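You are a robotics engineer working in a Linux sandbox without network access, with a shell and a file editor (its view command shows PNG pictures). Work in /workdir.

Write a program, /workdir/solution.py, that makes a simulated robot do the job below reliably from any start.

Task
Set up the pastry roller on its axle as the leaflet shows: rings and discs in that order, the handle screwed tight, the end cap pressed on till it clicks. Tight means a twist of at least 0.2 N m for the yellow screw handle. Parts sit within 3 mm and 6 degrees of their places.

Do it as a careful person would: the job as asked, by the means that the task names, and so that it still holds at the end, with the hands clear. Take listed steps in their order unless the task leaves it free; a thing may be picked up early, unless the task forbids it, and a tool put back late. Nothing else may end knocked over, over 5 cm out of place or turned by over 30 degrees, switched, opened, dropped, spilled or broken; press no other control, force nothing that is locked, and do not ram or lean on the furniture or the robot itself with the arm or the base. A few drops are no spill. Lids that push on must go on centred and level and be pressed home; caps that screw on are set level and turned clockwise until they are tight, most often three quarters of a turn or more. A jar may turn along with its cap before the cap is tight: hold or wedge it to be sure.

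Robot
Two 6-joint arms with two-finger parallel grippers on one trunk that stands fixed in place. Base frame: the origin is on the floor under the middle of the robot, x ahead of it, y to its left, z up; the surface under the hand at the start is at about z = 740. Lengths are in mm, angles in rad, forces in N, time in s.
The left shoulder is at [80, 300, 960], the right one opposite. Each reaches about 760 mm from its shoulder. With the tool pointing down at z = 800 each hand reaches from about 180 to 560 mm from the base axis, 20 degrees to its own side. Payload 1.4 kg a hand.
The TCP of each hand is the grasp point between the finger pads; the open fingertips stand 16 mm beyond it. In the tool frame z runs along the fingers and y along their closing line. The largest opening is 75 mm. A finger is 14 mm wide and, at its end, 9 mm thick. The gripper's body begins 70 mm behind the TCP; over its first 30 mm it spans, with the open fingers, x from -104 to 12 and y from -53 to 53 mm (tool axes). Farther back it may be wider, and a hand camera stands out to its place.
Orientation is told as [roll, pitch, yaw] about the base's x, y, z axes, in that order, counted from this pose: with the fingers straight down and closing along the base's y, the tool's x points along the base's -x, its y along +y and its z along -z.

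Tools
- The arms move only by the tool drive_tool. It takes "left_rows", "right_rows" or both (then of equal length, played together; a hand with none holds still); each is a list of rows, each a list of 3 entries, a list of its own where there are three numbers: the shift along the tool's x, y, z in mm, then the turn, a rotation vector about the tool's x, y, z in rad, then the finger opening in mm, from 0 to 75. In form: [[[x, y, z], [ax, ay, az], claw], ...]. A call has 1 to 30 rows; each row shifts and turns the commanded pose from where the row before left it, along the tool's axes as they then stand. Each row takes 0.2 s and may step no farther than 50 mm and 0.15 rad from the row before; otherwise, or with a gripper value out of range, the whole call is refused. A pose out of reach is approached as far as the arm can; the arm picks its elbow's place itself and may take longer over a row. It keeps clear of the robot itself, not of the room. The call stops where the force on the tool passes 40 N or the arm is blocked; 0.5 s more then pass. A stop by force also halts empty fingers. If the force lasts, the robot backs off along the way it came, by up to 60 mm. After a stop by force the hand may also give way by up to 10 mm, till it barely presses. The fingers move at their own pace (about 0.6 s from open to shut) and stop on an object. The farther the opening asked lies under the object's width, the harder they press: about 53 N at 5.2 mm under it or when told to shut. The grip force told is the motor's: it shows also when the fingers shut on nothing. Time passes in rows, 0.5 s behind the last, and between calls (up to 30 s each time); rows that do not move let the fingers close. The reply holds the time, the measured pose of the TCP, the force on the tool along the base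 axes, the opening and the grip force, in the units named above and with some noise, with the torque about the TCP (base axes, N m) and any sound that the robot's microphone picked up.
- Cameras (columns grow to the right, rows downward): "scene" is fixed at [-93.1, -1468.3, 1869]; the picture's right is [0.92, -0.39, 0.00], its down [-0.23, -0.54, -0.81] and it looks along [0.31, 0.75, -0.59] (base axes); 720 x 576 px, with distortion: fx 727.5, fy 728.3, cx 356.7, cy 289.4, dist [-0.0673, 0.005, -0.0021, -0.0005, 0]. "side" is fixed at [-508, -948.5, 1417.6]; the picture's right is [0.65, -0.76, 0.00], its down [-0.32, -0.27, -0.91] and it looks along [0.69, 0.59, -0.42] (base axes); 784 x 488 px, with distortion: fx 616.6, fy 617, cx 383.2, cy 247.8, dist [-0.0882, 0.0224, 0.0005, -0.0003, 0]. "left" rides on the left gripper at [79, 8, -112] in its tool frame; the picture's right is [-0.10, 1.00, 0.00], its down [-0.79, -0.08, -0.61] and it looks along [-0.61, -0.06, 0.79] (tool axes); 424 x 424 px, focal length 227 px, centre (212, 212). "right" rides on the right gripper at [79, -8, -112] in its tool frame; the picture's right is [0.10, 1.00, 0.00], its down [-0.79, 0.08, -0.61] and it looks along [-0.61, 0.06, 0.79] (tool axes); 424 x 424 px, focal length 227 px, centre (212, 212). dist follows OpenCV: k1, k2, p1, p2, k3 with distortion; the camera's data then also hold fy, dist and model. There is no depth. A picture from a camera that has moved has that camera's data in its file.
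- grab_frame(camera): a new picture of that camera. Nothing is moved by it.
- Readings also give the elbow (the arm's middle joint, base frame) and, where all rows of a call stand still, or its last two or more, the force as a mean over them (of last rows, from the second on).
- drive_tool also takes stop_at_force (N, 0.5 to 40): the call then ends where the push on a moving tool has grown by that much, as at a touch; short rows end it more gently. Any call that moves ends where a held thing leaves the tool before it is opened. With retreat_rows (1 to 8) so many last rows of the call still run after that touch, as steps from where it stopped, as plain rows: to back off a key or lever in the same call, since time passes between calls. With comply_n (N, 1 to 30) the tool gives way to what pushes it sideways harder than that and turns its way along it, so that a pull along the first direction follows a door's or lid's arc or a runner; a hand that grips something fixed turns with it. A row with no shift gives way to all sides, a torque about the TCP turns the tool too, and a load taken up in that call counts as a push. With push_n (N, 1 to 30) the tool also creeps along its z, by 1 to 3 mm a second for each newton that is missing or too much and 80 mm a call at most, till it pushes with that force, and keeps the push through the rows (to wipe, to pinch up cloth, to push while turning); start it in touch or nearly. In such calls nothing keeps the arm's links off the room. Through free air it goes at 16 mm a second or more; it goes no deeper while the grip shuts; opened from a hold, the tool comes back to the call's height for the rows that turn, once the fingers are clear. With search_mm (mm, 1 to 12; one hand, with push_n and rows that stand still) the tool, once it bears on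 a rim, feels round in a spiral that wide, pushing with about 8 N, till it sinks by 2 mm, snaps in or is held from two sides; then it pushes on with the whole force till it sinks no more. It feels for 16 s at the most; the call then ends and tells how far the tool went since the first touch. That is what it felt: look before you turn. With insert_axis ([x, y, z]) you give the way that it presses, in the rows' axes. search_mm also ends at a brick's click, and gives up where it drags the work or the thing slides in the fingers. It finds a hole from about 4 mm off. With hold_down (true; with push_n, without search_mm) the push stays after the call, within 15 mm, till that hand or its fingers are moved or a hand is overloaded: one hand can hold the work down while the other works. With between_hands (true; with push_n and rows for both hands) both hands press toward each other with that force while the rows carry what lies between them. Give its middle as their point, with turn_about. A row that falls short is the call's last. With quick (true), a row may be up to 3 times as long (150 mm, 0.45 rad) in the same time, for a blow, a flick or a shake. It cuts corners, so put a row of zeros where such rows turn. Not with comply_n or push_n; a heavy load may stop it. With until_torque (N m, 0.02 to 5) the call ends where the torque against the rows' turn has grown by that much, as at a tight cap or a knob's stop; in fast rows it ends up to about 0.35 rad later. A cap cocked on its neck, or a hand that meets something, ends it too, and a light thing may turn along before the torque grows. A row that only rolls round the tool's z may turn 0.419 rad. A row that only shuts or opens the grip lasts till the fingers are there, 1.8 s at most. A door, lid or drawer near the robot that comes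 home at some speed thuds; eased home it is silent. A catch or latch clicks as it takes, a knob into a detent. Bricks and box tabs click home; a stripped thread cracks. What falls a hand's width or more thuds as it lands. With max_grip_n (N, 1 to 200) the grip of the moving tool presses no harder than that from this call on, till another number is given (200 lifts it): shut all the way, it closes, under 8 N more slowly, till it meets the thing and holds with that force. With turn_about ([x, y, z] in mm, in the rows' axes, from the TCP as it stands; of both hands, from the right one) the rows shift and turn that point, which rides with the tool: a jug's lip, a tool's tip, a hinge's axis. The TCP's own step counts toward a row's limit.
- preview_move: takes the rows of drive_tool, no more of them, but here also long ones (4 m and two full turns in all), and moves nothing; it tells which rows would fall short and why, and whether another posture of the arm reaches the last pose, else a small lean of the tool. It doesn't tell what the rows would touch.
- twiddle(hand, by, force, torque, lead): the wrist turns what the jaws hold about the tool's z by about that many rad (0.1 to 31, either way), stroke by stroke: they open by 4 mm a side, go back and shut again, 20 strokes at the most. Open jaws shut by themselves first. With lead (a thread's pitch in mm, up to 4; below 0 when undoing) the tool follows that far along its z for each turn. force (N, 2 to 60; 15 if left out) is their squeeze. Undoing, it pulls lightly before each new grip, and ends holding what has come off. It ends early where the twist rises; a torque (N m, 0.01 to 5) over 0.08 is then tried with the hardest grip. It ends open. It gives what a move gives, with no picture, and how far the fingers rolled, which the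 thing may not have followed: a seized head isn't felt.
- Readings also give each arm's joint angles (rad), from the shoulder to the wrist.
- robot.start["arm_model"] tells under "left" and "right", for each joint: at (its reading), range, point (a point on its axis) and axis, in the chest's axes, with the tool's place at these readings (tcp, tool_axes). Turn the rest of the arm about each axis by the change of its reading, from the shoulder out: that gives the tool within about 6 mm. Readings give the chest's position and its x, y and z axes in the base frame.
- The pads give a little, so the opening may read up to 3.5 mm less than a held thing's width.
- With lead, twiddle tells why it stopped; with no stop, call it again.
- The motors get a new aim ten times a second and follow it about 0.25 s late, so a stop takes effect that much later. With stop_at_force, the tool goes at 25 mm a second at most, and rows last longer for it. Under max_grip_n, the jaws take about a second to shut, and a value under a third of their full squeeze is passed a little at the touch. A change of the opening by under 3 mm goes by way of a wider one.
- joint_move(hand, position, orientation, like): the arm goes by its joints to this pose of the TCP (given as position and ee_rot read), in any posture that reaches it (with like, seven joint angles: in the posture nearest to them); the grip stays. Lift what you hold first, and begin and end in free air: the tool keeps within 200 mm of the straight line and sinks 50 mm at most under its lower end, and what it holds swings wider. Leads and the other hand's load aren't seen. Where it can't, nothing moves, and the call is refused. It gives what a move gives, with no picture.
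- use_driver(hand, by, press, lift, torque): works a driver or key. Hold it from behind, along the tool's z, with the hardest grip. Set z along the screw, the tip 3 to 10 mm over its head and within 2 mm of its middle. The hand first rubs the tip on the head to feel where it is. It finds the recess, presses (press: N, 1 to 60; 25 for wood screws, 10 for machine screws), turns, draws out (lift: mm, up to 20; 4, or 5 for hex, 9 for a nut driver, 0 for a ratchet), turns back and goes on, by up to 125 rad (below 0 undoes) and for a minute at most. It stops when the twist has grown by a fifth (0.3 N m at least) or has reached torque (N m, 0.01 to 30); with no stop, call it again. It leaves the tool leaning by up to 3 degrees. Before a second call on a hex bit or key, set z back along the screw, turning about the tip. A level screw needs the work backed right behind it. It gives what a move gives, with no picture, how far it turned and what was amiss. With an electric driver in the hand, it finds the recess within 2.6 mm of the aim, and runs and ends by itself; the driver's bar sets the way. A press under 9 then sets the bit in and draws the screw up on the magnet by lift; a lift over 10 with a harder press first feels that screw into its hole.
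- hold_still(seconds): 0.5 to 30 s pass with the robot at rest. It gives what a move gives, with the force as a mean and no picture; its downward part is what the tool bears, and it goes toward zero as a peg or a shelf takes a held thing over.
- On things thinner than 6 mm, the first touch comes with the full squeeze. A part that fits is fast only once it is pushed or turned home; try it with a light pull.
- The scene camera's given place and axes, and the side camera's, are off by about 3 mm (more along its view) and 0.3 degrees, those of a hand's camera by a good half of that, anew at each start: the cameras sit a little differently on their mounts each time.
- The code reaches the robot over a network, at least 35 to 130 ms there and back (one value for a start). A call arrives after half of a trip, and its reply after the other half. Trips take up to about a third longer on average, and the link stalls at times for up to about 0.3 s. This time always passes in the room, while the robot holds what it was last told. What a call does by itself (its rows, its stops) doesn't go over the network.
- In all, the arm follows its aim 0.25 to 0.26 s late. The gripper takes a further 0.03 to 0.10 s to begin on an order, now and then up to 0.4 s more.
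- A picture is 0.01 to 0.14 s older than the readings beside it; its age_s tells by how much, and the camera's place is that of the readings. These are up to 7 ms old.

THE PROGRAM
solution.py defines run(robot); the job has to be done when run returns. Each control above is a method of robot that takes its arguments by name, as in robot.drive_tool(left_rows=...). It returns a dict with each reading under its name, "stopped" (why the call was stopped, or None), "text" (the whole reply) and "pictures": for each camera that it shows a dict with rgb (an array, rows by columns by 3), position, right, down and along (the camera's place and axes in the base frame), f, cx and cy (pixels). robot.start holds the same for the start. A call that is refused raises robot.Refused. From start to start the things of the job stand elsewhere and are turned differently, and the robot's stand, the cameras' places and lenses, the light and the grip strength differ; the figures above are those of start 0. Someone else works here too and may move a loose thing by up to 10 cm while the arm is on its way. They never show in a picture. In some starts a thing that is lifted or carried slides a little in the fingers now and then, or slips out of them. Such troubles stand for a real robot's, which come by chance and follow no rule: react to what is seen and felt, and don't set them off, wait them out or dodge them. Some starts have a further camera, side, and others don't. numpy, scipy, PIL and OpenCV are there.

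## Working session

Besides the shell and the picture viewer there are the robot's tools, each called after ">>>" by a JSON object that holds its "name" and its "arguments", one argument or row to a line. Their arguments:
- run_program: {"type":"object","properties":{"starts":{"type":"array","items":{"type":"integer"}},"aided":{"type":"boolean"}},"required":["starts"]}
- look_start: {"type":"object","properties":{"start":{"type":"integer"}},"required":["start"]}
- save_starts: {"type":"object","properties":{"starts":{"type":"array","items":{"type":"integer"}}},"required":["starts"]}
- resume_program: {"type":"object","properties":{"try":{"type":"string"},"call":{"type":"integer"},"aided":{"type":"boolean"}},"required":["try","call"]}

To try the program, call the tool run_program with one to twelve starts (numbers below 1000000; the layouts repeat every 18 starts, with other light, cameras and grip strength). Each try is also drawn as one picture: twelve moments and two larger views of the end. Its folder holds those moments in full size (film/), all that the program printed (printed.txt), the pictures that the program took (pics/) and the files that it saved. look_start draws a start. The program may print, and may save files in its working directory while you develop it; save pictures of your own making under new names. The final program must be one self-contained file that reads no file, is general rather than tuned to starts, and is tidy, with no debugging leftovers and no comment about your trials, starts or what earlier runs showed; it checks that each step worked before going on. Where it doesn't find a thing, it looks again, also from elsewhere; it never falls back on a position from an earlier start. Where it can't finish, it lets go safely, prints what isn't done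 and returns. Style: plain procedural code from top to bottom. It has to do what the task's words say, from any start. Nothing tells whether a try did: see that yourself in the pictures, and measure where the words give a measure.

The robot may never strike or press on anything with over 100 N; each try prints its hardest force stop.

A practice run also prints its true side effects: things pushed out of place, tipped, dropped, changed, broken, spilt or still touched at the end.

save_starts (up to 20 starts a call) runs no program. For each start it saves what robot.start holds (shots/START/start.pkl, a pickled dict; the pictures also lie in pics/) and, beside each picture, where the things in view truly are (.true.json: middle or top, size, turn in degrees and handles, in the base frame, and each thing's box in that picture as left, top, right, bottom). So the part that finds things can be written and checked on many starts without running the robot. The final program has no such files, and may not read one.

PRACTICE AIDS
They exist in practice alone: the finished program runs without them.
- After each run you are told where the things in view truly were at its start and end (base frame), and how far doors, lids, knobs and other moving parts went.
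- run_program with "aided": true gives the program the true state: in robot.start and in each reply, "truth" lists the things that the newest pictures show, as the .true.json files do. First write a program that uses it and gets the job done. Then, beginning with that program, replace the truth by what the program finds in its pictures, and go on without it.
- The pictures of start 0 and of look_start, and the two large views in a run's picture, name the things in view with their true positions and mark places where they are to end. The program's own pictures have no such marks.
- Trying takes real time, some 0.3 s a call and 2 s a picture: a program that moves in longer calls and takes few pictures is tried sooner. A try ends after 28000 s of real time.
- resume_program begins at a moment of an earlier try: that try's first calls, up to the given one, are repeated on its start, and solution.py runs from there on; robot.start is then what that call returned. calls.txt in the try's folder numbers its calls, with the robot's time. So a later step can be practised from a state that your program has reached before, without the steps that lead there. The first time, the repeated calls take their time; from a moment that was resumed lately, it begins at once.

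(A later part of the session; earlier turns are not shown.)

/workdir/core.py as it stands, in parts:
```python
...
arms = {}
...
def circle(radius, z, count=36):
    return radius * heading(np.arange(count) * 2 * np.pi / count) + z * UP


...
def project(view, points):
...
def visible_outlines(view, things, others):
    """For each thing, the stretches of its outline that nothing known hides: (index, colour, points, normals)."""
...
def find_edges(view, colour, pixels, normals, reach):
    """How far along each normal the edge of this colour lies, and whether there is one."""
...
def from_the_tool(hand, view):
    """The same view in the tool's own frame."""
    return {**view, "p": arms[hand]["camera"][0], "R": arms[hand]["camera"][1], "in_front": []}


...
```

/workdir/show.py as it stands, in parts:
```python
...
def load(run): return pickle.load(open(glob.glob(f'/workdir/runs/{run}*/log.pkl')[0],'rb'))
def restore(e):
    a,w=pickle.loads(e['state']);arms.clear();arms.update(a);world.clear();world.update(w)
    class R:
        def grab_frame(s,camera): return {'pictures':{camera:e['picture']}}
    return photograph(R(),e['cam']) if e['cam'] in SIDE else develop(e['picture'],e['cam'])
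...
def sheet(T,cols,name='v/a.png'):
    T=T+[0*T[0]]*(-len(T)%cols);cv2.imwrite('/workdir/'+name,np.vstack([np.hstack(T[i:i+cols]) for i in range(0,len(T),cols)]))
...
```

```bash
cd /workdir; cat src/e_looking.py; cat src/f_handling.py
```

```text
# ---------------------------------------------------------------- looking with the hands

def place_camera(hand, view):
    """Put a hand's view where the arm model has it, with the hand and its load in the foreground."""
    arm = arms[hand]
    view["p"], view["R"] = camera_pose(hand, view["q"], view["play"], arm["errors"])
    p, R, _ = forward(hand, link_angles(view["q"], view["play"], arm["errors"]), arm["errors"])
    near = finger_pair(FINGER, arm["width"]) + [PALM]
    if arm["held"]:
        held = arm["held"]
        near.append(held["p"] + drum(RADIUS[held["kind"]] + 1, -1, HEIGHT[held["kind"]] + 1) @ held["R"].T)
    view["in_front"] = [p + points @ R.T for points in near]
    return view


def photograph(robot, hand):
    view = develop(robot.grab_frame(camera=hand)["pictures"][hand], hand)
    place, axes = arms[hand]["told"]
    R = view["R"] @ axes.T
    view.update(q=inverse(hand, view["p"] - R @ place, R, AS_READ), play=arms[hand]["play"])
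    return place_camera(hand, view)


def from_the_tool(hand, view):
    """The same view in the tool's own frame."""
    return {**view, "p": arms[hand]["camera"][0], "R": arms[hand]["camera"][1], "in_front": []}


def find_fingertips(hand, views):
    """Correct the camera's place on the hand by where it sees the open fingertips."""
    tips = [new_thing("fingertips", [0, 0, 0])]
    fits = [align(from_the_tool(hand, view), tips, [0.0], [2, 2, 2, 0, 0, 0], (), (8, 5, 3, 2)) for view in views]
    best = max(fits, key=lambda fit: fit[2][0])[0]
    arms[hand]["camera"] = best["p"], best["R"]


def turn_onto_board(view):
    """Turn a roughly placed camera until the board lies where the picture shows it."""
    board, steps = world["board"], np.linspace(-1, 1, 9)
    square = np.array([[x, y, 0] for x in steps for y in steps])
    rim = square[abs(square).max(1) == 1]
    inner, outer = 108 * square + BOARD_TOP * UP, np.vstack([140 * rim, 160 * rim])
    wood = cv2.blur(view["masks"]["wood"] + view["masks"]["yellow"] - view["masks"]["table"], (5, 5))
    nods, rolls = np.arange(-0.22, 0.23, 0.02), np.arange(-0.15, 0.16, 0.05)
    turns = np.array([rotation(view["R"] @ [a, b, c]) for a in nods for b in nods for c in rolls])
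    inner, outer = (sample(wood, project(view, (board["p"] + points @ board["R"].T - view["p"]) @ turns + view["p"]))
                    for points in (inner, outer))
    return {**view, "R": turns[np.argmax(inner.mean(1) - 0.7 * outer.mean(1))] @ view["R"]}


def refit_arm(hand):
    """Fit the arm's errors, and the axle's place, to all camera poses that its pictures have shown."""
    arm = arms[hand]
    q, play, p, R, axle, weights = map(np.array, zip(*arm["sightings"]))
    anchor = world["axle"]["p"][:2] if "axle" in world else np.zeros(2)

    def misfit(x):
        model_p, model_R = camera_pose(hand, q, play, x[2:] * ERROR_SPREAD)
        miss = np.c_[model_p - p, rotation_vector(model_R @ np.swapaxes(R, 1, 2)), anchor + 10 * x[:2] - axle]
        return np.r_[turned(weights, miss).ravel(), x]

    x = least_squares(misfit, np.r_[0, 0, arm["errors"] / ERROR_SPREAD], loss="soft_l1", f_scale=2, max_nfev=12).x
    say("  refit", len(q), misfit(x)[8 * len(q) - 8:8 * len(q)], "rms %.2f" % misfit(x)[:-26].std())  #D
    arm["errors"] = x[2:] * ERROR_SPREAD
    if "axle" in world:
        world["axle"] = {**world["axle"], "p": np.r_[anchor + 10 * x[:2], TABLE_Z]}


def take_bearing(hand, view):
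    """Measure the camera's pose on the board, the pegs' parts and the axle, and learn the arm's errors from it."""
    count = len(arms[hand]["sightings"])
    if count < 3:
        guess = align(turn_onto_board(view), [world["board"]], [0.0], [20] * 3 + [0.08] * 3, (), (16, 12, 8, 6, 4))[0]
        spread, reaches = [15] * 3 + [0.05] * 3, (4, 3, 2, 2)
    else:
        guess, spread, reaches = view, [5] * 3 + [0.02] * 3, (8, 5, 3, 2, 2) if count < 7 else (4, 3, 2)
    things, spreads, others = [world["board"]], [0.0], list(world["stack"])
    if "axle" in world:
        things.append(world["axle"])
        spreads.append([6, 6, 0, 0, 0, 0])
    for part in world["parts"]:
        peg = pegs()[np.argmin(norm(pegs() - part["p"]))]
        if part["level"] and norm(peg - part["p"]) < 4 and part["kind"] in ("disc", "white") and not world["relayed"]:
            things.append({**part, "p": peg})
            spreads.append([0.2, 0.2, 0, 0, 0, 0.03])
        else:
            others.append(part)
    seen, fitted, shares, covariance = align(guess, things, spreads, spread, others, reaches)
    say("  bearing", hand, seen["p"] - view["p"], rotation_vector(seen["R"] @ view["R"].T) * 57.3, shares)  #D
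    if shares[0] < 0.25 and (count < 3 or shares.max() < 0.6):
        return False
    chosen = np.r_[0:6, 12, 13] if "axle" in world else np.r_[0:8]
    noise = covariance[np.ix_(chosen, chosen)] * 2 + np.diag([0.35] * 3 + [0.0015] * 3 + [0.2] * 2) ** 2
    weights = np.linalg.inv(np.linalg.cholesky(noise))
    axle = fitted[1]["p"][:2] if "axle" in world else np.zeros(2)
    weights[6:] *= "axle" in world and shares[1] > 0.3
    arms[hand]["sightings"].append((view["q"], view["play"], seen["p"], seen["R"], axle, weights))
    refit_arm(hand)
    place_camera(hand, view)
    return True


def find_axle(views):
    """The axle as the yellow collar and rod that fit best in several views at once."""
    best = (0.3, None)
    for view in views:
        for _, p in spot(view, "axle", TABLE_Z)[:3]:
            axle, shares = new_thing("axle", p), []
            for other, spread in zip([view] + views, [8] + [2] * len(views)):
                _, (axle,), (share,), _ = align(other, [axle], [[spread, spread, 0, 0, 0, 0]])
                shares.append(share)
            score = np.mean(sorted(shares[1:])[-3:])
            say("  axle?", axle["p"], np.array(shares))  #D
            if score > best[0]:
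                best = (score, axle)
    return best[1]


def outward(hand, p):
    """The heading from an arm's shoulder to a place."""
    return np.arctan2(p[1] - 300 * SIDE[hand], p[0] - 60)


def viewpoints(hand, target, near, far, count=900):
    """Free postures from which the hand's camera has the target in the upper half of its picture."""
    arm, draw = arms[hand], np.random.default_rng(len(arms[hand]["sightings"])).uniform
    R = attitude(outward(hand, target) + draw(-1, 1, count), draw(-0.15, 0.75, count))
    rays = np.c_[draw(-0.3, 0.3, count), draw(-0.5, -0.15, count), np.ones(count)]
    rays *= (draw(near, far, count) / norm(rays))[:, None]
    q = inverse(hand, target - turned(R, arm["camera"][0] + rays @ arm["camera"][1].T), R, arm["errors"])
    return q[clearance(hand, q, 75, floor=TABLE_Z + 40) > usual_margin(hand) + 4]


def look_at(robot, hand, target, near, far, unlike=()):
    """Take a picture of a place from a posture that is near at hand, or else unlike the given ones."""
    options = viewpoints(hand, target, near, far)
    merit = -norm(options - arms[hand]["q"])
    if len(unlike):
        merit = 0.2 * merit + norm((options[:, None] - np.array(unlike)) * [2, 1.5, 1.5, 1, 1, 0.7]).min(1)
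    for goal in options[np.argsort(-merit)[:4]]:
        if travel(robot, hand, goal):
            view = photograph(robot, hand)
            if len(arms[hand]["sightings"]) == 0:
                find_fingertips(hand, [view])
            take_bearing(hand, view)
            return view
    return None


def calibrate(robot, hand):
    """Learn where the hand truly is from pictures of the board and the axle, and find the parts on the way."""
    arm, views = arms[hand], []

    def look(target, near, far):
        view = look_at(robot, hand, target, near, far, [view["q"] for view in views])
        views.extend([view] if view else [])

    for attempt in range(24):
        if len(arm["sightings"]) >= 4:
            for view in views:
                place_camera(hand, view)
            axle = world.get("axle") or find_axle(views)
            if axle:
                world["axle"] = axle
                break
        aside = 170 * heading(np.float64(2.4 * attempt)) * (len(arm["sightings"]) >= 4)
        look(world["board"]["p"] + aside, 330, 560)
    else:
        raise Unfinished(f"the {hand} hand's camera does not find the board and the axle")
    find_fingertips(hand, views)
    refit_arm(hand)
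    for view in views:
        update_parts(place_camera(hand, view))
    for _ in range(4):
        look(world["board"]["p"], 190, 300)
        look((world["axle"]["p"] + 0.4 * world["board"]["p"]) / 1.4 + 30 * UP, 240, 380)
        for view in views[-2:]:
            update_parts(place_camera(hand, view))


# ---------------------------------------------------------------- picking up

PAD = np.array([0.0, 0.0, 8.0])
GRIP_HEIGHT = {"white": 5, "disc": 5, "orange": 9, "green": 9, "blue": 9, "handle": 36, "cap": 8}
GRIP_WIDTH = {"white": 56, "disc": 52, "orange": 48, "green": 48, "blue": 48, "handle": 24, "cap": 28}
TILTS = np.radians([-20, -10, 0, 10, 20, 25, 30, 35, 40, 45, 50])


def swing_to(axis, start=UP):
    """The least rotation that takes the start direction to this axis."""
    cross = np.cross(start, axis)
    return rotation(cross / np.sinc(np.arctan2(norm(cross), start @ axis) / np.pi))


def open_for(kind):
    return min(75, GRIP_WIDTH[kind] + 20)


def grasp_pose(part, yaw, tilt):
    """The tool pose that takes a part across its axis, with the fingertips just clear of the ground."""
    axis = part["R"][:, 2]
    R = swing_to(axis) @ attitude(yaw, tilt)
    tips = (np.array([[x, y, 16] for x in (-6, 7) for y in (-0.5, 0.5)]) * [1, GRIP_WIDTH[part["kind"]] + 6, 1] - PAD)
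    tips = part["p"] + tips @ np.swapaxes(R, -1, -2)
    height = np.maximum(GRIP_HEIGHT[part["kind"]], (ground_at(tips) + 1.5 - tips[..., 2]).max(-1) / axis[2])
    return part["p"] + height[..., None] * axis - R @ PAD, R


def in_tool(part, p, R):
    return {"kind": part["kind"], "p": (part["p"] - p) @ R, "R": R.T @ part["R"]}


def in_base(hand):
    (p, R), held = tool_pose(hand), arms[hand]["held"]
    return {"kind": held["kind"], "p": p + R @ held["p"], "R": R @ held["R"]}


def carry_pose(held, place, yaw):
    """The tool pose, heading along yaw, that has the held part upright at this place."""
    level = attitude(0.0, np.arctan2(-held["R"][0, 2], -held["R"][2, 2]))
    R = about(2, yaw) @ swing_to(UP, level @ held["R"][:, 2]) @ level
    return place - R @ held["p"], R


def next_seat():
    """Where the next part of the roller belongs."""
    return world["axle"]["p"] + (AXLE_SEAT + sum(HEIGHT[part["kind"]] for part in world["stack"])) * UP


def entry_of(kind):
    """Where a part's underside first meets what it goes onto."""
    return next_seat() if kind == "cap" else world["axle"]["p"] + AXLE_TIP * UP


def best_carry(hand, held, places, skip=None):
    """The heading from which the held part is best brought to all these places: (merit, yaw)."""
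    turns = np.radians(np.arange(-80, 81, 10))
    yaws, room = outward(hand, places[0]) + turns, 15
    for place in places:
        q = inverse(hand, *carry_pose(held, place, yaws), arms[hand]["errors"])
        room = np.minimum(room, clearance(hand, q, GRIP_WIDTH[held["kind"]] + 8, None, skip))
    merit = np.where(room > 0, 0.5 * room - 4 * turns ** 2, -99)
    return merit.max(), yaws[np.argmax(merit)]


def grasp_options(hand, part, skip=None):
    """Ways for a hand to take a part, best first: (merit, yaw, tilt)."""
    kind, ahead = part["kind"], outward(hand, part["p"])
    own = swing_to(part["R"][:, 2]).T @ part["R"]
    step = SYMMETRY.get(kind, np.pi / 12)
    first = wrap(np.arctan2(own[1, 0], own[0, 0]) + (kind == "disc") * step / 2 - ahead, step) * (kind in SYMMETRY)
    turns = first + step * np.arange(-7, 8)
    turn, tilt = (grid.ravel() for grid in np.meshgrid(turns[abs(turns) < 1.8], TILTS))
    p, R = grasp_pose(part, ahead + turn, tilt)
    room = np.min([clearance(hand, inverse(hand, p + up * UP, R, arms[hand]["errors"]), open_for(kind), None, skip or part)
                   for up in (0, 20, 45)], 0)
    bite = (HEIGHT[kind] - 3.5 * (kind == "disc") - (p + R @ PAD - part["p"]) @ part["R"][:, 2]
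            + 8 * np.cos(tilt) + 7 * np.sin(tilt))
    merit = np.minimum(room, 10) - 3 * turn ** 2 + np.minimum(bite, 9) - 12 * abs(tilt - 0.55)
    return sorted(zip(merit[room > 1], (ahead + turn)[room > 1], tilt[room > 1]), reverse=True)


def plan_direct(hand, part, skip=None):
    """The best grasp with which this hand can also put the part on the axle: (merit, yaw, tilt) or None."""
    kind, plans = part["kind"], {}
    for merit, yaw, tilt in grasp_options(hand, part, skip):
        if tilt not in plans:
            held = in_tool(part, *grasp_pose(part, yaw, tilt))
            reach = best_carry(hand, held, [entry_of(kind) + 22 * UP, entry_of(kind) - 14 * UP * (kind != "cap")])[0]
            plans[tilt] = (merit + reach, yaw, tilt)
    return max((plan for plan in plans.values() if plan[0] > -50), default=None)


def plan_relay(part):
    """How to bring a part to a place on the board from where it can go on the axle: (hand, yaw, tilt, place)."""
    kind, board = part["kind"], world["board"]
    cells = np.array([[x, y, 0] for x in (-1, 1) for y in (-1, 1)]) * PEG_PITCH / 2 + BOARD_TOP * UP
    onward = []
    for place in pegs() if kind in ORDER else board["p"] + cells @ board["R"].T:
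        if all(norm((other["p"] - place)[:2]) > RADIUS[kind] + RADIUS[other["kind"]] + 8
               for other in world["parts"] if other is not part):
            stand_in = new_thing(kind, place)
            plans = [plan_direct(hand, stand_in, part) for hand in SIDE]
            onward.append((max((plan[0] for plan in plans if plan), default=-99), place))
    best = (-50, None)
    for hand in SIDE:
        tried = set()
        for merit, yaw, tilt in grasp_options(hand, part):
            if tilt not in tried:
                tried.add(tilt)
                held = in_tool(part, *grasp_pose(part, yaw, tilt))
                for further, place in onward:
                    total = merit + further + best_carry(hand, held, [place, place + 30 * UP], part)[0]
                    total += 8 * bool(arms[hand]["sightings"])
                    if total > best[0]:
                        best = (total, (hand, yaw, tilt, place))
    return best[1]


def plan(part):
    """The hand and grasp for a part and, where it cannot go straight on the axle, a place to set it down first."""
    direct = [(found[0] + 8 * bool(arms[hand]["sightings"]), hand, *found[1:])
              for hand in SIDE if (found := plan_direct(hand, part))]
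    return (*max(direct)[1:], None) if direct else plan_relay(part)


def ready(robot, hand):
    """Get the other arm out of the way, and this one fit for work."""
    other = "left" if hand == "right" else "right"
    if world["at work"] != hand and not park(robot, other):
        raise Unfinished(f"the {other} arm cannot be moved out of the way")
    world["at work"] = hand
    if not arms[hand]["sightings"]:
        calibrate(robot, hand)


def go_to(robot, hand, p, R):
    return travel(robot, hand, inverse(hand, p, R, arms[hand]["errors"]))


def forget(part):
    world["parts"] = [other for other in world["parts"] if other is not part]


def let_go(robot, hand):
    """Open the fingers and draw the hand back."""
    arm = arms[hand]
    set_claw(robot, hand, open_for(arm["held"]["kind"]) if arm["held"] else 75)
    arm["held"] = None
    p, R = tool_pose(hand)
    ways = np.array([45 * UP, 30 * UP - 30 * R[:, 2], -55 * R[:, 2]])
    room = clearance(hand, inverse(hand, p + ways, np.array([R] * 3), arm["errors"]), arm["claw"])
    glide(robot, hand, p + ways[np.argmax(room)], R)


def check_hold(hand, view):
    """Whether the part is still in the fingers; notes how it now sits there."""
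    arm, held = arms[hand], arms[hand]["held"]
    if abs(arm["width"] - GRIP_WIDTH[held["kind"]]) > 9:
        return False
    model = {**held, "kind": "shaded white" if held["kind"] == "white" else held["kind"]}
    view = from_the_tool(hand, view)
    fitted, share = fit_thing(view, model, [1.2, 0.6, 1.2, 0.015, 0.05, 0.03], (), (4, 3, 2, 2))
    say("  hold", held["p"], fitted["p"] - held["p"], fitted["R"][:, 2] - held["R"][:, 2], "%.2f" % share, arm["width"])  #D
    arm["held"] = {**fitted, "kind": held["kind"]}
    return True


def pick(robot, hand, part, yaw, tilt):
    """Take a part. False if it is no longer as it was seen, or the fingers did not get it."""
    arm, kind = arms[hand], part["kind"]
    p, R = grasp_pose(part, yaw, tilt)
    arm["claw"] = open_for(kind)
    if not go_to(robot, hand, p + 45 * UP, R):
        return False
    view = photograph(robot, hand)
    take_bearing(hand, view)
    seen = examine(view, part, fixtures() + [other for other in world["parts"] if other is not part])
    say("  seen", kind, seen["p"], seen["p"] - part["p"], seen["R"][:, 2], "%.2f" % seen["score"], seen["level"])  #D
    changed = norm(seen["p"] - part["p"]) > 10 or norm(seen["R"][:, 2] - part["R"][:, 2]) > 0.15
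    if seen["score"] < 0.5:
        forget(part)
        update_parts(view)
        return False
    if kind in SYMMETRY:
        yaw += wrap(rotation_vector(seen["R"] @ part["R"].T)[2], SYMMETRY[kind])
    part.update(seen)
    if changed:
        return False
    p, R = grasp_pose(part, yaw, tilt)
    glide(robot, hand, p + (HEIGHT[kind] / 4 + 14) * UP, R)
    glide(robot, hand, p + 2 * UP, R, step=6)
    settle(robot, hand, p, R, across=1.5)
    set_claw(robot, hand, 0)
    arm["held"] = in_tool(part, *tool_pose(hand))
    arm["held"]["p"][1] = -HEIGHT[kind] / 2 * arm["held"]["R"][1, 2]
    forget(part)
    say("  grip", arm["width"], tool_pose(hand)[0] - p)  #D
    glide(robot, hand, p + 14 * UP, R, step=5, push=0)
    glide(robot, hand, p + 40 * UP, R)
    if check_hold(hand, photograph(robot, hand)):
        return True
    let_go(robot, hand)
    return False


# ---------------------------------------------------------------- putting on

def line_up(robot, hand):
    """Bring the held part over the axle. Gives the tool pose at which the two just meet, or None."""
    arm, kind = arms[hand], arms[hand]["held"]["kind"]
    merit, yaw = best_carry(hand, arm["held"], [entry_of(kind) + 22 * UP, entry_of(kind) - 14 * UP * (kind != "cap")])
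    if merit < -50 or not go_to(robot, hand, *carry_pose(arm["held"], entry_of(kind) + 22 * UP, yaw)):
        return None
    for gap in (10, 4):
        view = photograph(robot, hand)
        if not check_hold(hand, view):
            return None
        if gap == 10:
            take_bearing(hand, view)
        p, R = carry_pose(arm["held"], entry_of(kind), yaw)
        glide(robot, hand, p + gap * UP, R, step=6)
    settle(robot, hand, p + 4 * UP, R)
    return p, R


def stir(robot, hand, p, R, radii, push):
    """Feel round in widening circles, bearing down lightly, until the held part sinks in."""
    rest = tool_pose(hand)[0][2]
    for radius in radii:
        places = np.r_[p[:2], rest] + np.vstack([circle(radius, 0, 12), np.zeros((1, 3))])
        trace(robot, hand, places, np.array([R] * len(places)), push=push)
        say("  stir", radius, tool_pose(hand)[0] - p, arms[hand]["force"])  #D
        if tool_pose(hand)[0][2] < rest - 3:
            return True
    return False


def sink(robot, hand, p, R, radii):
    """Lower the held part to this pose over a rim that it may catch on."""
    glide(robot, hand, p, R, step=3, push=0)
    say("  sink", tool_pose(hand)[0] - p, arms[hand]["force"])  #D
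    return tool_pose(hand)[0][2] < p[2] + 4 or stir(robot, hand, p, R, radii, 4)


def slide_on(robot, hand, p, R):
    """Thread the held ring or disc on the axle and take it down as far as the hand has room."""
    arm = arms[hand]
    past_shoulder = min(24, TABLE_Z + AXLE_TIP - next_seat()[2] - 2)
    if not (sink(robot, hand, p - 8 * UP, R, (2, 4, 6)) and sink(robot, hand, p - past_shoulder * UP, R, (1.5, 2.5, 3.5))):
        glide(robot, hand, p + 22 * UP, R, step=6, push=0)
        return False
    tip = world["axle"]["p"] + AXLE_TIP * UP
    fingertips = p[2] + 16 * R[2, 2] - 7 * abs(R[2, 0])
    deepest = min(min(fingertips, tip[2]) - next_seat()[2] - 2, ((tip - p) @ R[:, 2] + 58) / -R[2, 2])
    if deepest > 26:
        glide(robot, hand, p - deepest * UP, R, step=8, push=0)
    say("  down", deepest, tool_pose(hand)[0] - p, arm["force"])  #D
    return True
```

```bash
cd /workdir; cat lg.sh show.py cmp.py; ls runs runs/007_start0 runs/007_start0/film; head -c 9000 runs/007_start0/say.txt
```

```text
#!/bin/bash
# lg.sh run [from-pattern]
grep -v "bearing\|refit\|travel\|\] picture\|axle?\|joints allow\|SAVED" runs/$1*/say.txt | cut -c1-${2:-150} | sed 's/  */ /g' | awk '/settle/{n++;l=$0;next}{if(n)print " settle x" n substr(l,8);n=0;print}'
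# show.py run n1,n2,.. [x0,y0,x1,y1] [scale] [cols] [raw]
from core import *
import pickle,sys,glob
def load(run): return pickle.load(open(glob.glob(f'/workdir/runs/{run}*/log.pkl')[0],'rb'))
def restore(e):
    a,w=pickle.loads(e['state']);arms.clear();arms.update(a);world.clear();world.update(w)
    class R:
        def grab_frame(s,camera): return {'pictures':{camera:e['picture']}}
    return photograph(R(),e['cam']) if e['cam'] in SIDE else develop(e['picture'],e['cam'])
def tile(e,v,things,box,sc,label=''):
    x0,y0,x1,y1=box;im=cv2.resize(e['picture']['rgb'][y0:y1,x0:x1,::-1],None,fx=sc,fy=sc,interpolation=cv2.INTER_CUBIC)
    for i,c,P,n in (visible_outlines({**v,'in_front':[]},things,[]) if things else []):
        for u in (project(v,P)-[x0,y0]+.5)*sc: cv2.circle(im,(int(u[0]),int(u[1])),1 if sc>2.5 else 0,(255,0,255),-1)
    cv2.putText(im,str(e['n'])+label,(3,14),0,.5,(0,0,255),2);return im
def sheet(T,cols,name='v/a.png'):
    T=T+[0*T[0]]*(-len(T)%cols);cv2.imwrite('/workdir/'+name,np.vstack([np.hstack(T[i:i+cols]) for i in range(0,len(T),cols)]))
if __name__=='__main__':
    L=load(sys.argv[1]);ns=list(map(int,sys.argv[2].split(',')));a=sys.argv[3:]+[None]*4
    box=list(map(int,a[0].split(','))) if a[0] else [0,0,424,300];sc=float(a[1] or 1);T=[]
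    for e in L['log']:
        if e['n'] in ns:
            v=restore(e);h=e['cam'];th=[world['board']]+fixtures()+world['parts']
            if h in SIDE and arms[h]['held']: th.append(in_base(h))
            T.append(tile(e,v,[] if a[3] else th,box,sc))
    sheet(T,int(a[2] or 3))
from show import *
from s1 import KN
def things(t): return t['things'] if isinstance(t,dict) else t
def gauge(L):
    T=things(L['truth']);c=np.array([x['centre'][:2] for x in T if KN.get(x['name']) in('disc','white') and x['centre'][2]==761]);P=pegs()[:,:2];m=P[np.argmin(norm(P[:,None]-c),0)]
    a=np.angle(((c-c.mean(0))@[1,1j]*np.conj((m-m.mean(0))@[1,1j])).sum());return lambda p:np.r_[about(2,a)[:2,:2]@(p[:2]-m.mean(0))+c.mean(0),p[2]]
if __name__=='__main__':
  L=load(sys.argv[1]);lo,hi=(int(a) for a in sys.argv[2:4])
  for e in L['log']:
    h=e['cam']
    if h not in SIDE or not lo<=e['n']<=hi: continue
    v=restore(e)
    if not arms[h]['held']: continue
    G=gauge(L);b=in_base(h);C=b['p']+b['R'][:,2]*HEIGHT[b['kind']]/2;T=things(e['truth'])
    t=min((x for x in T if KN.get(x['name'])==b['kind']),key=lambda x:norm(G(C)-x['centre']));A=[x['centre'] for x in things(L['truth']) if 'axle' in x['name']]
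    print(e['n'],b['kind'],'est-true',G(C)-t['centre'],'tilt',t['tilt'],'true-axle',np.array(t['centre'])[:2]-A[0][:2] if A else '','est-axle',(C-world['axle']['p'])[:2],'z',t['centre'][2],'axle err',(G(world['axle']['p'])-A[0])[:2] if A else '')
runs:
002_start1
003_start0
004_start0
004_start15
004_start8
005_start2
006_start0
007_start0

runs/007_start0:
calls.txt
film
film.png
log.pkl
pics
printed.txt
say.txt
solution.py

runs/007_start0/film:
00_0s.png
01_19s.png
02_45s.png
03_69s.png
04_94s.png
05_112s.png
06_127s.png
07_150s.png
08_177s.png
09_210s.png
10_246s.png
11_277s.png
  travel left 1 [ 213.28  457.82 1070.  ]
  travel right 1 [ 244.11 -323.55 1067.81]
 [3] picture right
  bearing right [-9.07 -5.24 -5.3 ] [-2.04 -7.4   2.06] [0.81]
  refit 1 [ 0.17  0.11  0.14  0.04  0.03 -0.03  0.    0.  ] rms 0.07
  travel right 1 [ 199.49 -186.21 1016.48]
 [5] picture right
  bearing right [-2.96  2.52 -1.09] [-0.13  1.23 -0.2 ] [0.74]
  refit 2 [ 0.06 -0.   -0.12  0.16 -0.19 -0.09  0.    0.  ] rms 0.15
  travel right 1 [ 286.69 -194.45 1018.51]
 [7] picture right
  bearing right [-0.53  3.14 -1.6 ] [-0.42 -0.36  0.03] [0.79]
  refit 3 [ 0.37 -0.79  0.46  0.23  0.62 -0.5   0.    0.  ] rms 0.33
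  travel right 1 [ 191.89 -473.65 1002.66]
 [9] picture right
  bearing right [-2.   -0.62 -1.48] [0.74 0.47 0.13] [0.72]
  refit 4 [ 0.1   0.54 -0.18 -0.93 -0.32 -0.54  0.    0.  ] rms 0.53
  axle? [ 390.43 -436.78  740.  ] [0.89 0.89 0.94 0.93 0.94]
  axle? [ 448.41 -334.87  740.  ] [0.27 0.27 0.2  0.21 0.19]
  axle? [ 390.43 -436.78  740.  ] [0.92 0.89 0.94 0.93 0.94]
  axle? [ 390.43 -436.78  740.  ] [0.93 0.89 0.94 0.93 0.94]
  axle? [ 390.43 -436.78  740.  ] [0.94 0.88 0.94 0.93 0.94]
  refit 4 [ 0.1   0.54 -0.18 -0.93 -0.32 -0.54  0.    0.  ] rms 0.53
  travel right 2 [ 476.02 -240.22  830.22]
 [11] picture right
  bearing right [ 1.11  0.24 -3.77] [ 0.1   0.52 -0.04] [0.8  0.   0.85 0.93 1.   0.93 0.99 0.74]
  refit 5 [-0.25 -0.1   0.09 -0.35 -0.44  0.22  0.    0.  ] rms 0.51
  travel right 3 [ 362.09 -530.35  941.16]
 [13] picture right
  bearing right [ 2.1   0.98 -1.62] [ 0.25  0.26 -0.11] [0.74 0.92 0.97 0.91 0.93 1.   0.   0.98]
  refit 6 [-0.49 -0.47  0.8  -0.93 -0.66  1.16  0.01  0.  ] rms 0.62
  travel right 3 [ 346.06 -227.11  833.65]
 [15] picture right
  bearing right [3.28 0.78 0.92] [-0.25  0.48 -0.08] [0.54 0.   0.84 0.89 0.92 0.72 0.9  0.97]
  refit 7 [-0.61 -0.29 -0.73  0.78 -1.24  0.49  0.    0.  ] rms 0.77
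  travel right 1 [ 290.99 -408.48  883.36]
 [17] picture right
  bearing right [ 1.26  1.16 -0.6 ] [ 0.11  0.27 -0.14] [0.59 0.92 0.87 0.57 0.9  0.89 0.95 0.92]
  refit 8 [-0.7  -0.96 -0.16 -0.3  -1.02  0.98 -0.57  0.23] rms 0.82
  travel right 2 [ 425.   -257.41  830.52]
 [19] picture right
  bearing right [1.19 0.23 0.91] [-0.12  0.1   0.01] [0.94 0.   0.88 0.87 1.   0.89 0.97]
  refit 9 [-1.51 -0.38 -1.16  0.04  0.39  0.2   0.    0.  ] rms 0.83
  travel right 1 [ 441.98 -340.14  915.8 ]
 [21] picture right
  bearing right [-1.35  0.19  0.64] [ 0.19 -0.18  0.15] [0.91 0.96 0.   0.   1.   0.52 0.91]
  refit 10 [ 0.86  0.35 -0.5  -0.46  0.35 -0.35 -0.16 -1.19] rms 0.81
  travel right 1 [ 353.34 -102.01  843.98]
 [23] picture right
  bearing right [-0.33 -1.98 -0.4 ] [-0.26  0.12  0.27] [0.53 0.71 0.55 0.92 0.7  0.92 0.63 0.99]
  refit 11 [ 0.7   1.92  0.09  1.89 -0.69 -0.77  0.61 -0.64] rms 0.85
  travel right 1 [ 234.38 -299.1   887.37]
 [25] picture right
  bearing right [ 4.92  0.06 -3.19] [-0.73 -0.11  0.64] [0.56 0.94 0.2  0.83 0.65 0.85 0.   0.  ]
  refit 12 [-5.4   2.26  1.5   4.77 -0.03 -6.47 -5.27 -5.25] rms 1.56
disc [ 334.28 -137.98  756.  ] 0.8207887781695619 True
green [482.33 -46.39 740.  ] 0.739620434774967 True
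blue [ 322.95 -411.11  740.  ] 0.723819238984896 True
disc [ 326.02 -225.28  756.  ] 0.7185279111424848 True
cap [ 487.01 -535.8   746.27] 0.6550650334864979 False
disc [ 411.35 -233.19  756.  ] 0.6061894619334007 True
orange [ 522.19 -457.37  740.  ] 0.5960056718220774 True
white [ 403.32 -318.32  753.24] 0.5399429108055454 False
disc [ 489.77 -326.57  756.  ] 0.535592837295833 True
white [ 504.56 -154.44  756.  ] 0.45731069854925477 True
handle [ 626.44 -374.27  740.  ] 0.4499592560355151 True
PLAN white right 0.2084792440109468 0.5235987755982988
  travel right 1 [ 396.73 -318.12  814.24]
 [27] picture right
  bearing right [-0.28  0.39  1.  ] [-0.2   0.07 -0.13] [0.94 0.83 0.   0.8  0.89 0.8  0.45]
  refit 13 [ 0.2  -0.75 -1.6   1.07  0.08  0.86 -1.81 -0.1 ] rms 1.52
  seen white [ 399.99 -318.37  755.56] [-3.34 -0.05  2.32] [-0.14 -0.03  0.99] 0.80 False
   settle [-0.97 -0.9   1.58]
   settle [-0.04 -0.17 -0.1 ]
  grip 51.1 [1.14 0.49 0.02]
 [34] picture right
  hold [ 3.54  0.01 11.57] [-0.72 -0.24  2.43] [ 0.07 -0.   -0.04] 0.45 51.2
  travel right 2 [ 386.93 -434.36  976.83]
 [36] picture right
  hold [ 2.82 -0.23 14.  ] [-0.14  0.6   1.99] [-0.04 -0.01  0.02] 0.49 51.2
  bearing right [-1.82 -1.61  0.74] [ 0.28 -0.21  0.15] [0.88 0.92 0.   0.   0.58 0.87 0.  ]
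  refit 14 [ 0.95  1.76 -0.45 -1.48  0.53 -0.31  0.9   0.6 ] rms 1.50
 [38] picture right
  hold [ 2.68  0.37 15.99] [-0.67  0.19  1.26] [-0.    0.01  0.  ] 0.45 51.2
   settle [ 0.83  0.8  -0.27]
   settle [-1.5   1.06 -1.23]
   settle [-0.21 -0.12 -0.7 ]
  sink [ 1.16 -0.59  0.49] [1.3 0.5 1.7]
  sink [ 1.92 -1.15  1.94] [ 0.7 -0.8  0.8]
 [44] STOP/SOUND stopped in row 8 (right hand): the force on the tool passed its limit at 42 N (the readings are from after the stop); the commanded pose is now the measured one ["right joints allow a turn about the tool's z of: [2.094, -2.094]", 'stopped in row 8 (right hand): the force on the tool passed its limit at 42 N (the readings are from after the stop); the commanded pose is now the measured one']
  down 85.59536131831979 [ -1.12   0.39 -27.56] [-0.9  0.1  0.3]
 [45] picture right
 [48] picture right
SAVED s0_1 at call 48
PLAN disc right 0.6910323672861791 0.5235987755982988
  travel right 2 [ 331.19 -140.52  812.93]
 [50] picture right
  bearing right [ 0.82 -0.81  0.74] [ 0.01  0.13 -0.14] [0.   0.   0.99 0.99 0.94 0.   0.77]
  refit 15 [-1.    0.69 -1.07  0.18  0.03  1.72  0.    0.  ] rms 1.47
  seen disc [ 333.38 -138.24  756.  ] [-0.9  -0.27  0.  ] [0. 0. 1.] 0.97 True
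   settle [ 1.61 -0.91  0.35]
   settle [ 1.25 -0.38  0.24]
  grip 51.7 [ 1.09 -0.09  0.24]
 [57] picture right
  hold [ 3.31 -0.   12.14] [ 0.41 -0.01 -0.04] [-0.01  0.    0.01] 0.57 51.7
  travel right 2 [ 387.19 -434.93  975.31]
 [59] picture right
  hold [ 3.72 -0.01 12.11] [-0.22  0.01  0.2 ] [ 0.  0. -0.] 0.54 51.7
  bearing right [-3.5  -0.63  3.18] [ 0.15 -0.09  0.09] [0.91 0.84 0.   0.   0.87 0.  ]
  refit 16 [ 1.04  0.9  -2.48 -1.22 -0.08 -1.04  2.42  0.87] rms 1.48
 [61] picture right
  hold [ 3.5  -0.01 12.31] [-0.43 -0.04  0.42] [ 0.01 -0.   -0.01] 0.57 51.7
   settle [0.69 1.46 0.43]
   settle [ 0.1  -0.85  0.06]
  sink [ 0.63 -0.11  1.77] [ 0.5 -1.   1.6]
  sink [ 1.21 -0.29  2.4 ] [-0.6 -0.5  1.1]
  down 81.53555045842036 [  1.38  -1.   -80.92] [-1.7  1.5  0.9]
 [67] picture right
 [70] picture right
SAVED s0_2 at call 70
PLAN orange right -0.8517722677703483 0.5235987755982988
  travel right 2 [ 519.55 -454.36  803.86]
 [72] picture right
  bearing right [0. 0. 0.] [0. 0. 0.] [0. 0. 0. 0. 0. 0.]
  seen orange [ 523.7 -456.9  740. ] [1.52 0.47 0.  ] [0. 0. 1.] 0.89 True
   settle [ 3.53 -1.22  5.06]
   settle [ 0.9  -0.51  1.4 ]
   settle [ 0.61 -0.43  0.63]
  grip 44.6 [-0.18 -0.22 -1.32]
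 [80] picture right
  hold [ 5.33  0.01 17.17] [2.08 0.18 1.85] [-0.04  0.    0.03] 0.61 44.6
  travel right 2 [ 385.98 -434.8   983.  ]
 [82] picture right
  hold [ 7.41  0.19 19.02] [ 0.23 -0.18  0.4 ] [-0.02  0.01  0.01] 0.54 44.6
  bearing right [-4.84 -1.39  5.52] [ 0.11  0.08 -0.26] [0.92 0.81 0.   0.   0.89 0.  ]
  refit 17 [ 1.39  1.16 -4.37 -0.66 -0.92  1.15 -2.26  1.08] rms 1.52
 [84] picture right
  hold [ 7.64  0.01 19.42] [ 0.04 -0.08 -0.2 ] [ 0.    0.01 -0.  ] 0.54 44.6
   settle [-1.51  1.05 -5.92]
   settle [-2.62  1.03 -2.05]
   settle [-0.17 -0.79  0.14]
  sink [1.08 0.09 0.62] [-0.7 -0.1  0.5]
  sink [ 2.16 -0.48  0.6 ] [ 0.2 -0.6  0.2]
  down 93.02688588609253 [  2.29  -0.11 -93.5 ] [-2.2  0.4  1.5]
 [91] picture right
 [94] picture right
SAVED s0_3 at call 94
PLAN disc right 0.6968956485921043 0.5235987755982988
  travel right 2 [ 322.95 -227.85  812.93]
 [96] picture right
  bearing right [ 1.51 -0.85  0.47] [-0.2   0.06  0.17] [0.64 0.   0.96 0.81 0.82 0.84]
  refit 18 [-2.43  0.51 -0.45  1.77  0.72  0.17  0.    0.  ] rms 1.50
  seen disc [ 325.67 -223.74  756.  ] [-0.35  1.54  0.  ] [0. 0. 1.] 0.94 True
   settle [ 2.17 -0.71  1.32]
   settle [ 2.11 -0.24  0.73]
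   settle [ 0.1   0.41 -0.1 ]
  grip 51.7 [-0.28  0.34 -0.28]
 [104] picture right
  hold [ 2.39  0.01 12.08] [-0.58  0.1   0.07] [ 0.01 -0.   -0.  ] 0.54 51.7
  travel right 2 [ 385.82 -434.63  974.45]
 [106] picture right
  hold [ 1.81  0.1  12.15] [ 0.97 -0.21  1.69] [-0.06  0.01  0.04] 0.53 51.7
  bearing right [-5.28 -2.35  6.21] [ 0.31  0.   -0.11] [0.93 0.7  0.   0.89 0.  ]
  refit 19 [ 1.47  2.05 -3.22 -1.07 -0.02  0.51 -2.74  1.27] rms 1.52
 [108] picture right
  hold [ 2.79 -0.11 13.84] [-0.05 -0.14  0.42] [-0.01  0.01  0.  ] 0.58 51.7
   settle [1.05 0.95 1.66]
   settle [ 0.35 -0.27  0.42]
  sink [ 0.39 -0.44 -0.95] [ 1.2 -0.5  0.7]
  sink [ 0.36  0.24 -0.93] [-0.2  0.2  0. ]
  down 83.1651661546772 [  0.66  -0.33 -84.33] [-0.1  0.3  1. ]
 [114] picture right
 [117] picture right
SAVED s0_4 at call 117
PLAN green right 0.5407915069023573 0.5235987755982988
  travel right 2 [478.91 -48.44 803.
```

View /workdir/start0/pics/000_scene.png

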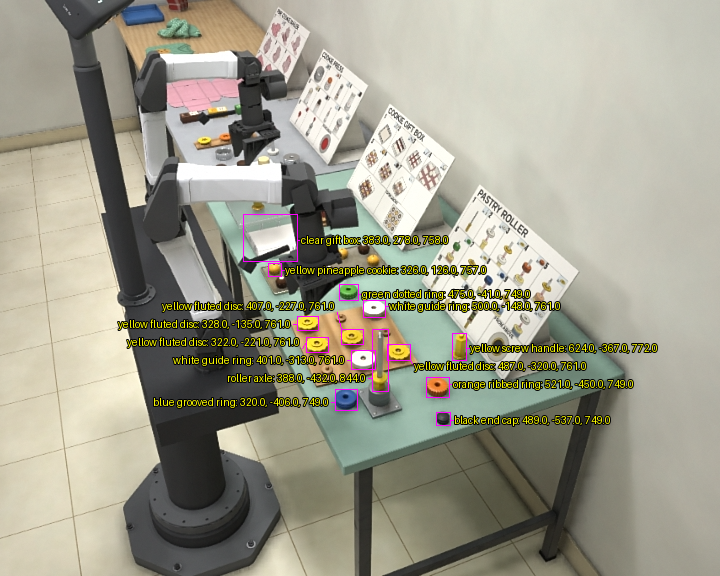

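```bash
cd /workdir; tail -c +9000 runs/007_start0/say.txt | grep -v "refit\|picture" | cut -c1-200; sed -n 38,50p runs/007_start0/calls.txt | cut -c1-200; python3 show.py 007 34,36,38,45,48,57,59,61,67 0,100,424,424 1 3; python3 cmp.py 007 0 200
```

```text
.86]
  bearing right [-0.05 -0.48 -0.39] [-0.09 -0.   -0.11] [0.   0.   0.   0.   0.57]
  seen green [482.33 -45.51 740.  ] [-0.01  0.87  0.  ] [0. 0. 1.] 0.99 True
   settle [ 2.24 -0.5   3.1 ]
   settle [ 1.45 -1.07  0.16]
   settle [0.71 0.16 0.52]
  grip 45.1 [0.01 0.92 0.43]
  hold [ 6.65 -0.   18.45] [-0.09  0.2   0.28] [-0.05 -0.    0.03] 0.61 45.1
  travel right 2 [ 385.41 -434.71  982.23]
  hold [ 6.56  0.19 18.73] [ 0.23 -0.09  0.06] [-0.01 -0.    0.01] 0.67 45.1
  bearing right [-3.38 -2.28  7.63] [ 0.42  0.38 -0.18] [0.84 0.77 0.   0.89 0.  ]
  hold [ 6.79  0.11 18.79] [ 0.06  0.14 -0.05] [ 0.   -0.01 -0.  ] 0.64 45.1
   settle [ 1.43  1.5  -0.74]
   settle [-0.24 -0.39 -1.52]
   settle [-0.76  1.37 -0.28]
   settle [-1.32 -0.26  0.23]
   settle [-0.76  0.39 -2.61]
   settle [ 0.31 -0.38  0.92]
  sink [ 1.81 -0.62  1.35] [ 0.4 -0.8  1.7]
  sink [ 2.12 -0.49  2.42] [0.3 0.6 1.5]
  down 77.0 [  3.1   -0.92 -75.26] [-0.7  1.6  1.4]
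SAVED s0_5 at call 144
PLAN disc right 0.17290000593348537 0.5235987755982988
  travel right 2 [ 407.41 -233.88  812.93]
  bearing right [0.44 0.2  0.07] [-0.06 -0.1  -0.13] [0.91 0.   0.96 0.84 0.97]
  seen disc [ 411.24 -231.88  756.  ] [-0.11  1.31  0.  ] [0. 0. 1.] 0.96 True
   settle [ 1.51 -0.44  2.46]
   settle [ 1.35 -0.67 -0.63]
   settle [ 0.64 -0.68 -1.45]
   settle [-1.53  0.1   0.  ]
   settle [-0.71  1.12  0.76]
  grip 47.9 [-0.91 -0.34  0.6 ]
  hold [ 1.93 -0.03 13.33] [-0.53  1.07  1.03] [-0.07 -0.04  0.05] 0.54 47.9
  travel right 3 [ 383.26 -434.39  975.6 ]
  hold [ 1.4   1.04 14.36] [-0.73  0.11  1.07] [ 0.  0. -0.] 0.56 47.9
  bearing right [-2.82 -1.3   3.83] [-0.05  0.09  0.08] [0.96 0.8  0.89 0.  ]
  hold [ 0.66  1.15 15.43] [-0.48 -0.13  0.77] [-0.  0.  0.] 0.55 47.9
   settle [-0.17  0.61 -0.34]
  sink [ 1.38 -0.05  0.81] [0.2 0.1 1.2]
  sink [-0.3   0.63 -1.09] [-0.4 -0.5  0.6]
  down 55.30732188216905 [  1.56  -0.01 -55.22] [0.1 0.2 1.2]
SAVED s0_6 at call 168
PLAN blue right -0.6615853787467776 0.6981317007977318
  travel right 2 [ 318.89 -407.95  803.26]
  bearing right [-0.68 -0.15 -2.3 ] [ 0.2  -0.63  0.33] [0.   0.56 0.75 0.  ]
  seen blue [ 322.41 -410.53  740.  ] [-0.54  0.57  0.  ] [0. 0. 1.] 0.87 True
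   settle [ 0.5  -1.06  1.  ]
  grip 45.8 [ 0.16 -1.31  0.77]
  hold [ 8.95  0.04 17.3 ] [ 1.31 -0.28  2.2 ] [-0.05  0.02  0.05] 0.45 45.8
  no way right [(array([-0.26,  0.12,  2.7 , -0.23,  1.83,  0.35]), np.float64(10.43844175200769)), (array([-0.36, -0.11,  2.07,  0.54,  1.59,  0.07]), np.float64(21.73217268912265))] [ 384.33 -434.21
Traceback (most recent call last):
  File "solution.py", line 1271, in run
    try: body(r)
         ~~~~^^^
  File "solution.py", line 1295, in run
    if not slide_on(robot,h,*pose): return
           ~~~~~~~~^^^^^^^^^^^^^^^
TypeError: Value after * must be an iterable, not NoneType

calls 176 real 472.93457221984863 cpu 35.894866776
38 95.7 s grab_frame
39 96.7 s drive_tool
40 97.5 s drive_tool
41 98.3 s drive_tool
42 99.7 s drive_tool
43 101.5 s drive_tool
44 104.0 s drive_tool
45 104.1 s grab_frame
46 105.3 s drive_tool
47 106.9 s drive_tool
48 107.0 s grab_frame
49 111.9 s drive_tool
50 112.0 s grab_frame
34 white est-true [-4.6 -1.4  0.5] tilt 1 true-axle [ 12. 119.] est-axle [  8.5 117.2] z 800.0 axle err [0.7 0.3]
36 white est-true [-3.6  0.8 -1.2] tilt 13 true-axle [3. 1.] est-axle [-1.3  1.5] z 969.0 axle err [0.7 0.3]
38 white est-true [-2.5  0.3 -2.6] tilt 10 true-axle [ 5. -1.] est-axle [ 1.9 -1. ] z 960.0 axle err [0.6 0.3]
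45 white est-true [-1.9  1.4 -5.2] tilt 8 true-axle [ 2. -1.] est-axle [-0.5  0.2] z 924.0 axle err [0.6 0.3]
57 disc est-true [ 0.1 -0.1  0.7] tilt 0 true-axle [-63. 296.] est-axle [-58.9 296.5] z 799.0 axle err [0.6 0.3]
59 disc est-true [-0.5 -1.1 -0.7] tilt 2 true-axle [0. 9.] est-axle [-1.   7.6] z 974.0 axle err [0.6 0.3]
61 disc est-true [-0.7 -0.4 -0.4] tilt 1 true-axle [1. 5.] est-axle [-0.1  4.4] z 959.0 axle err [0.5 0.2]
67 disc est-true [ 0.9 -0.8  1.1] tilt 0 true-axle [1. 0.] est-axle [ 1.4 -1. ] z 864.0 axle err [0.5 0.2]
80 orange est-true [ 1.9 -1.6  0.8] tilt 1 true-axle [129. -15.] est-axle [130.1 -18.8] z 782.0 axle err [0.5 0.2]
82 orange est-true [ 1.9 -0.4 -2.3] tilt 3 true-axle [-5.  3.] est-axle [-3.6  2.5] z 970.0 axle err [0.5 0.2]
84 orange est-true [ 1.6 -0.6 -2.7] tilt 3 true-axle [-4.  2.] est-axle [-2.9  1.4] z 957.0 axle err [0.5 0.1]
91 orange est-true [ 0.8  0.  -1.5] tilt 1 true-axle [2. 0.] est-axle [ 2.2 -0.1] z 858.0 axle err [0.5 0.1]
104 disc est-true [-0.5 -0.8  0.1] tilt 0 true-axle [-68. 212.] est-axle [-65.8 212.1] z 801.0 axle err [0.6 0.1]
106 disc est-true [ 0.5 -0.1  0.3] tilt 0 true-axle [-5.  7.] est-axle [-4.9  6.9] z 970.0 axle err [0.6 0.1]
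108 disc est-true [-0.1  0.1 -2.5] tilt 5 true-axle [1. 4.] est-axle [0.3 4.1] z 963.0 axle err [ 0.6 -0. ]
114 disc est-true [ 0.2 -0.3 -2.4] tilt 4 true-axle [1. 0.] est-axle [ 0.6 -0.3] z 864.0 axle err [ 0.6 -0. ]
127 green est-true [ 1.4  0.5 -0.8] tilt 1 true-axle [ 82. 390.] est-axle [ 88.7 389.2] z 782.0 axle err [ 0.6 -0. ]
129 green est-true [ 0.8 -0.7 -2.3] tilt 4 true-axle [-1.  7.] est-axle [-0.7  6.4] z 977.0 axle err [ 0.6 -0. ]
131 green est-true [ 1.5 -0.6 -2.4] tilt 4 true-axle [0. 3.] est-axle [0.9 2.5] z 961.0 axle err [ 0.7 -0.1]
141 green est-true [ 1.8 -1.  -1.3] tilt 2 true-axle [2. 0.] est-axle [ 3.1 -0.9] z 876.0 axle err [ 0.7 -0.1]
156 disc est-true [-3.6 -1.5  0.1] tilt 0 true-axle [ 23. 206.] est-axle [ 21.8 204.3] z 799.0 axle err [ 0.7 -0.1]
158 disc est-true [-1.4  1.5 -2.1] tilt 5 true-axle [1. 3.] est-axle [-1.   4.7] z 971.0 axle err [ 0.7 -0.1]
160 disc est-true [-0.4  0.4 -1.5] tilt 4 true-axle [0. 1.] est-axle [-1.   1.6] z 956.0 axle err [ 0.6 -0.2]
165 disc est-true [ 0.2  0.9 -1.2] tilt 4 true-axle [ 2. -1.] est-axle [1.5 0. ] z 892.0 axle err [ 0.6 -0.2]
176 blue est-true [ 1.6 -2.2  0.7] tilt 0 true-axle [-70.  27.] est-axle [-68.5  26. ] z 788.0 axle err [ 0.6 -0.2]
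```

View /workdir/v/a.png

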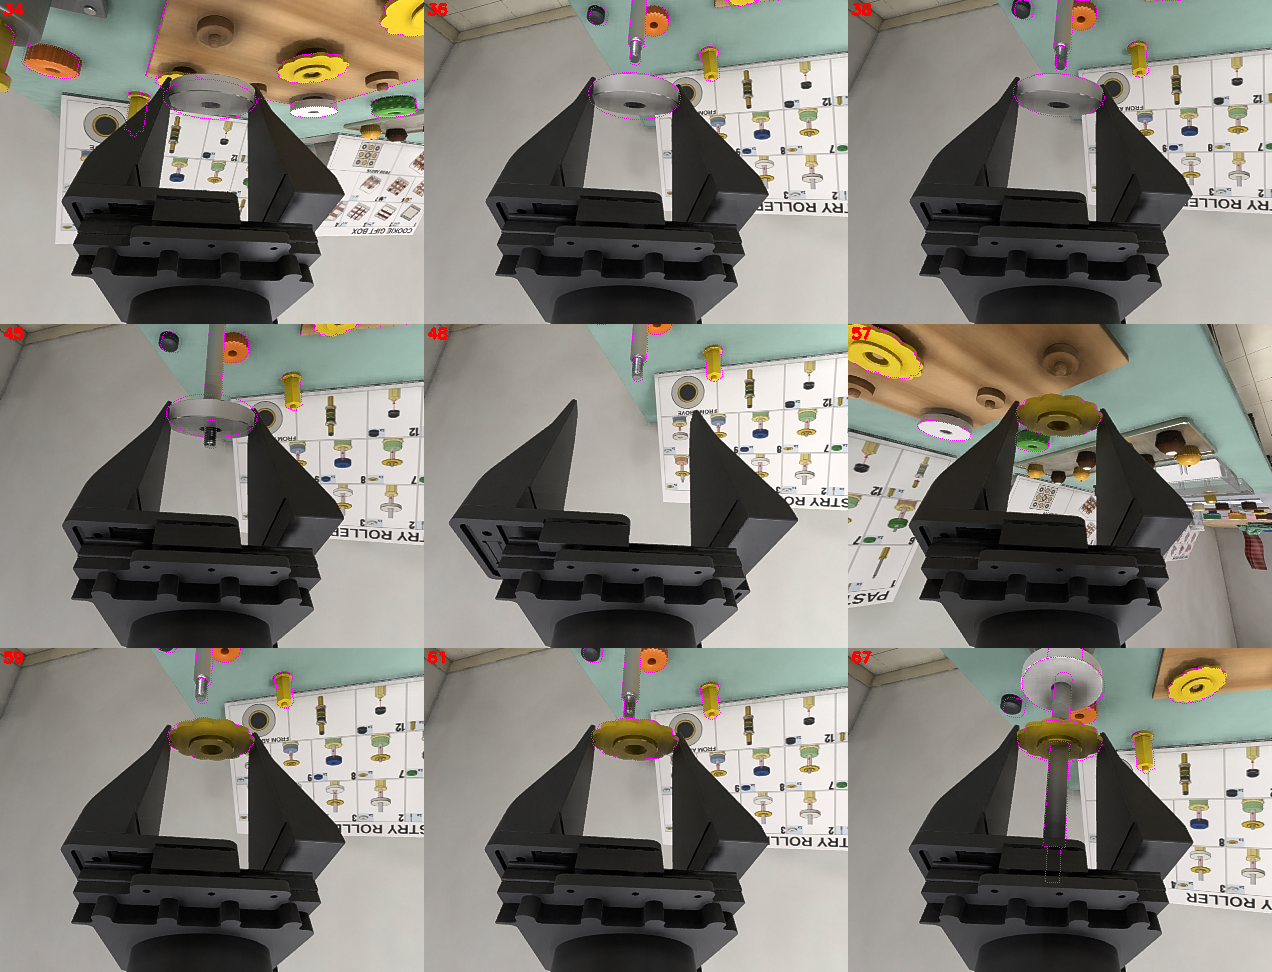

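```bash
cd /workdir; cat > t15.py <<'E'
from show import *
L=load(sys.argv[1]);ns=list(map(int,sys.argv[2].split(',')));T=[]
for e in L['log']:
    if e['n'] in ns:
        v=restore(e);h=e['cam'];held=arms[h]['held'];vt=from_the_tool(h,v)
        m={**held,'kind':'shaded white' if held['kind']=='white' else held['kind']}
        x0,y0,x1,y1=150,150,280,240;sc=3.2
        im=cv2.resize(np.uint8(np.clip(e['picture']['rgb'][y0:y1,x0:x1,::-1]*1.5,0,255)),None,fx=sc,fy=sc,interpolation=cv2.INTER_CUBIC)
        for i,c,P,n in visible_outlines(vt,[m],[]):
            px=project(vt,P);off,f=find_edges(vt,c,px,n,3)
            for u,o,ff,nn in zip(px,off,f,n):
                a=(u-[x0,y0]+.5)*sc;cv2.circle(im,(int(a[0]),int(a[1])),1,(255,0,255) if ff else (0,0,255),-1)
                if ff: a=(u+o*nn-[x0,y0]+.5)*sc;cv2.circle(im,(int(a[0]),int(a[1])),1,(255,255,0),-1)
        cv2.putText(im,str(e['n']),(3,14),0,.5,(0,0,255),2);T.append(im)
sheet(T,3)
E
python3 t15.py 007 34,57,59,80,104,106,127,156,176
```

```text
(no output)
```

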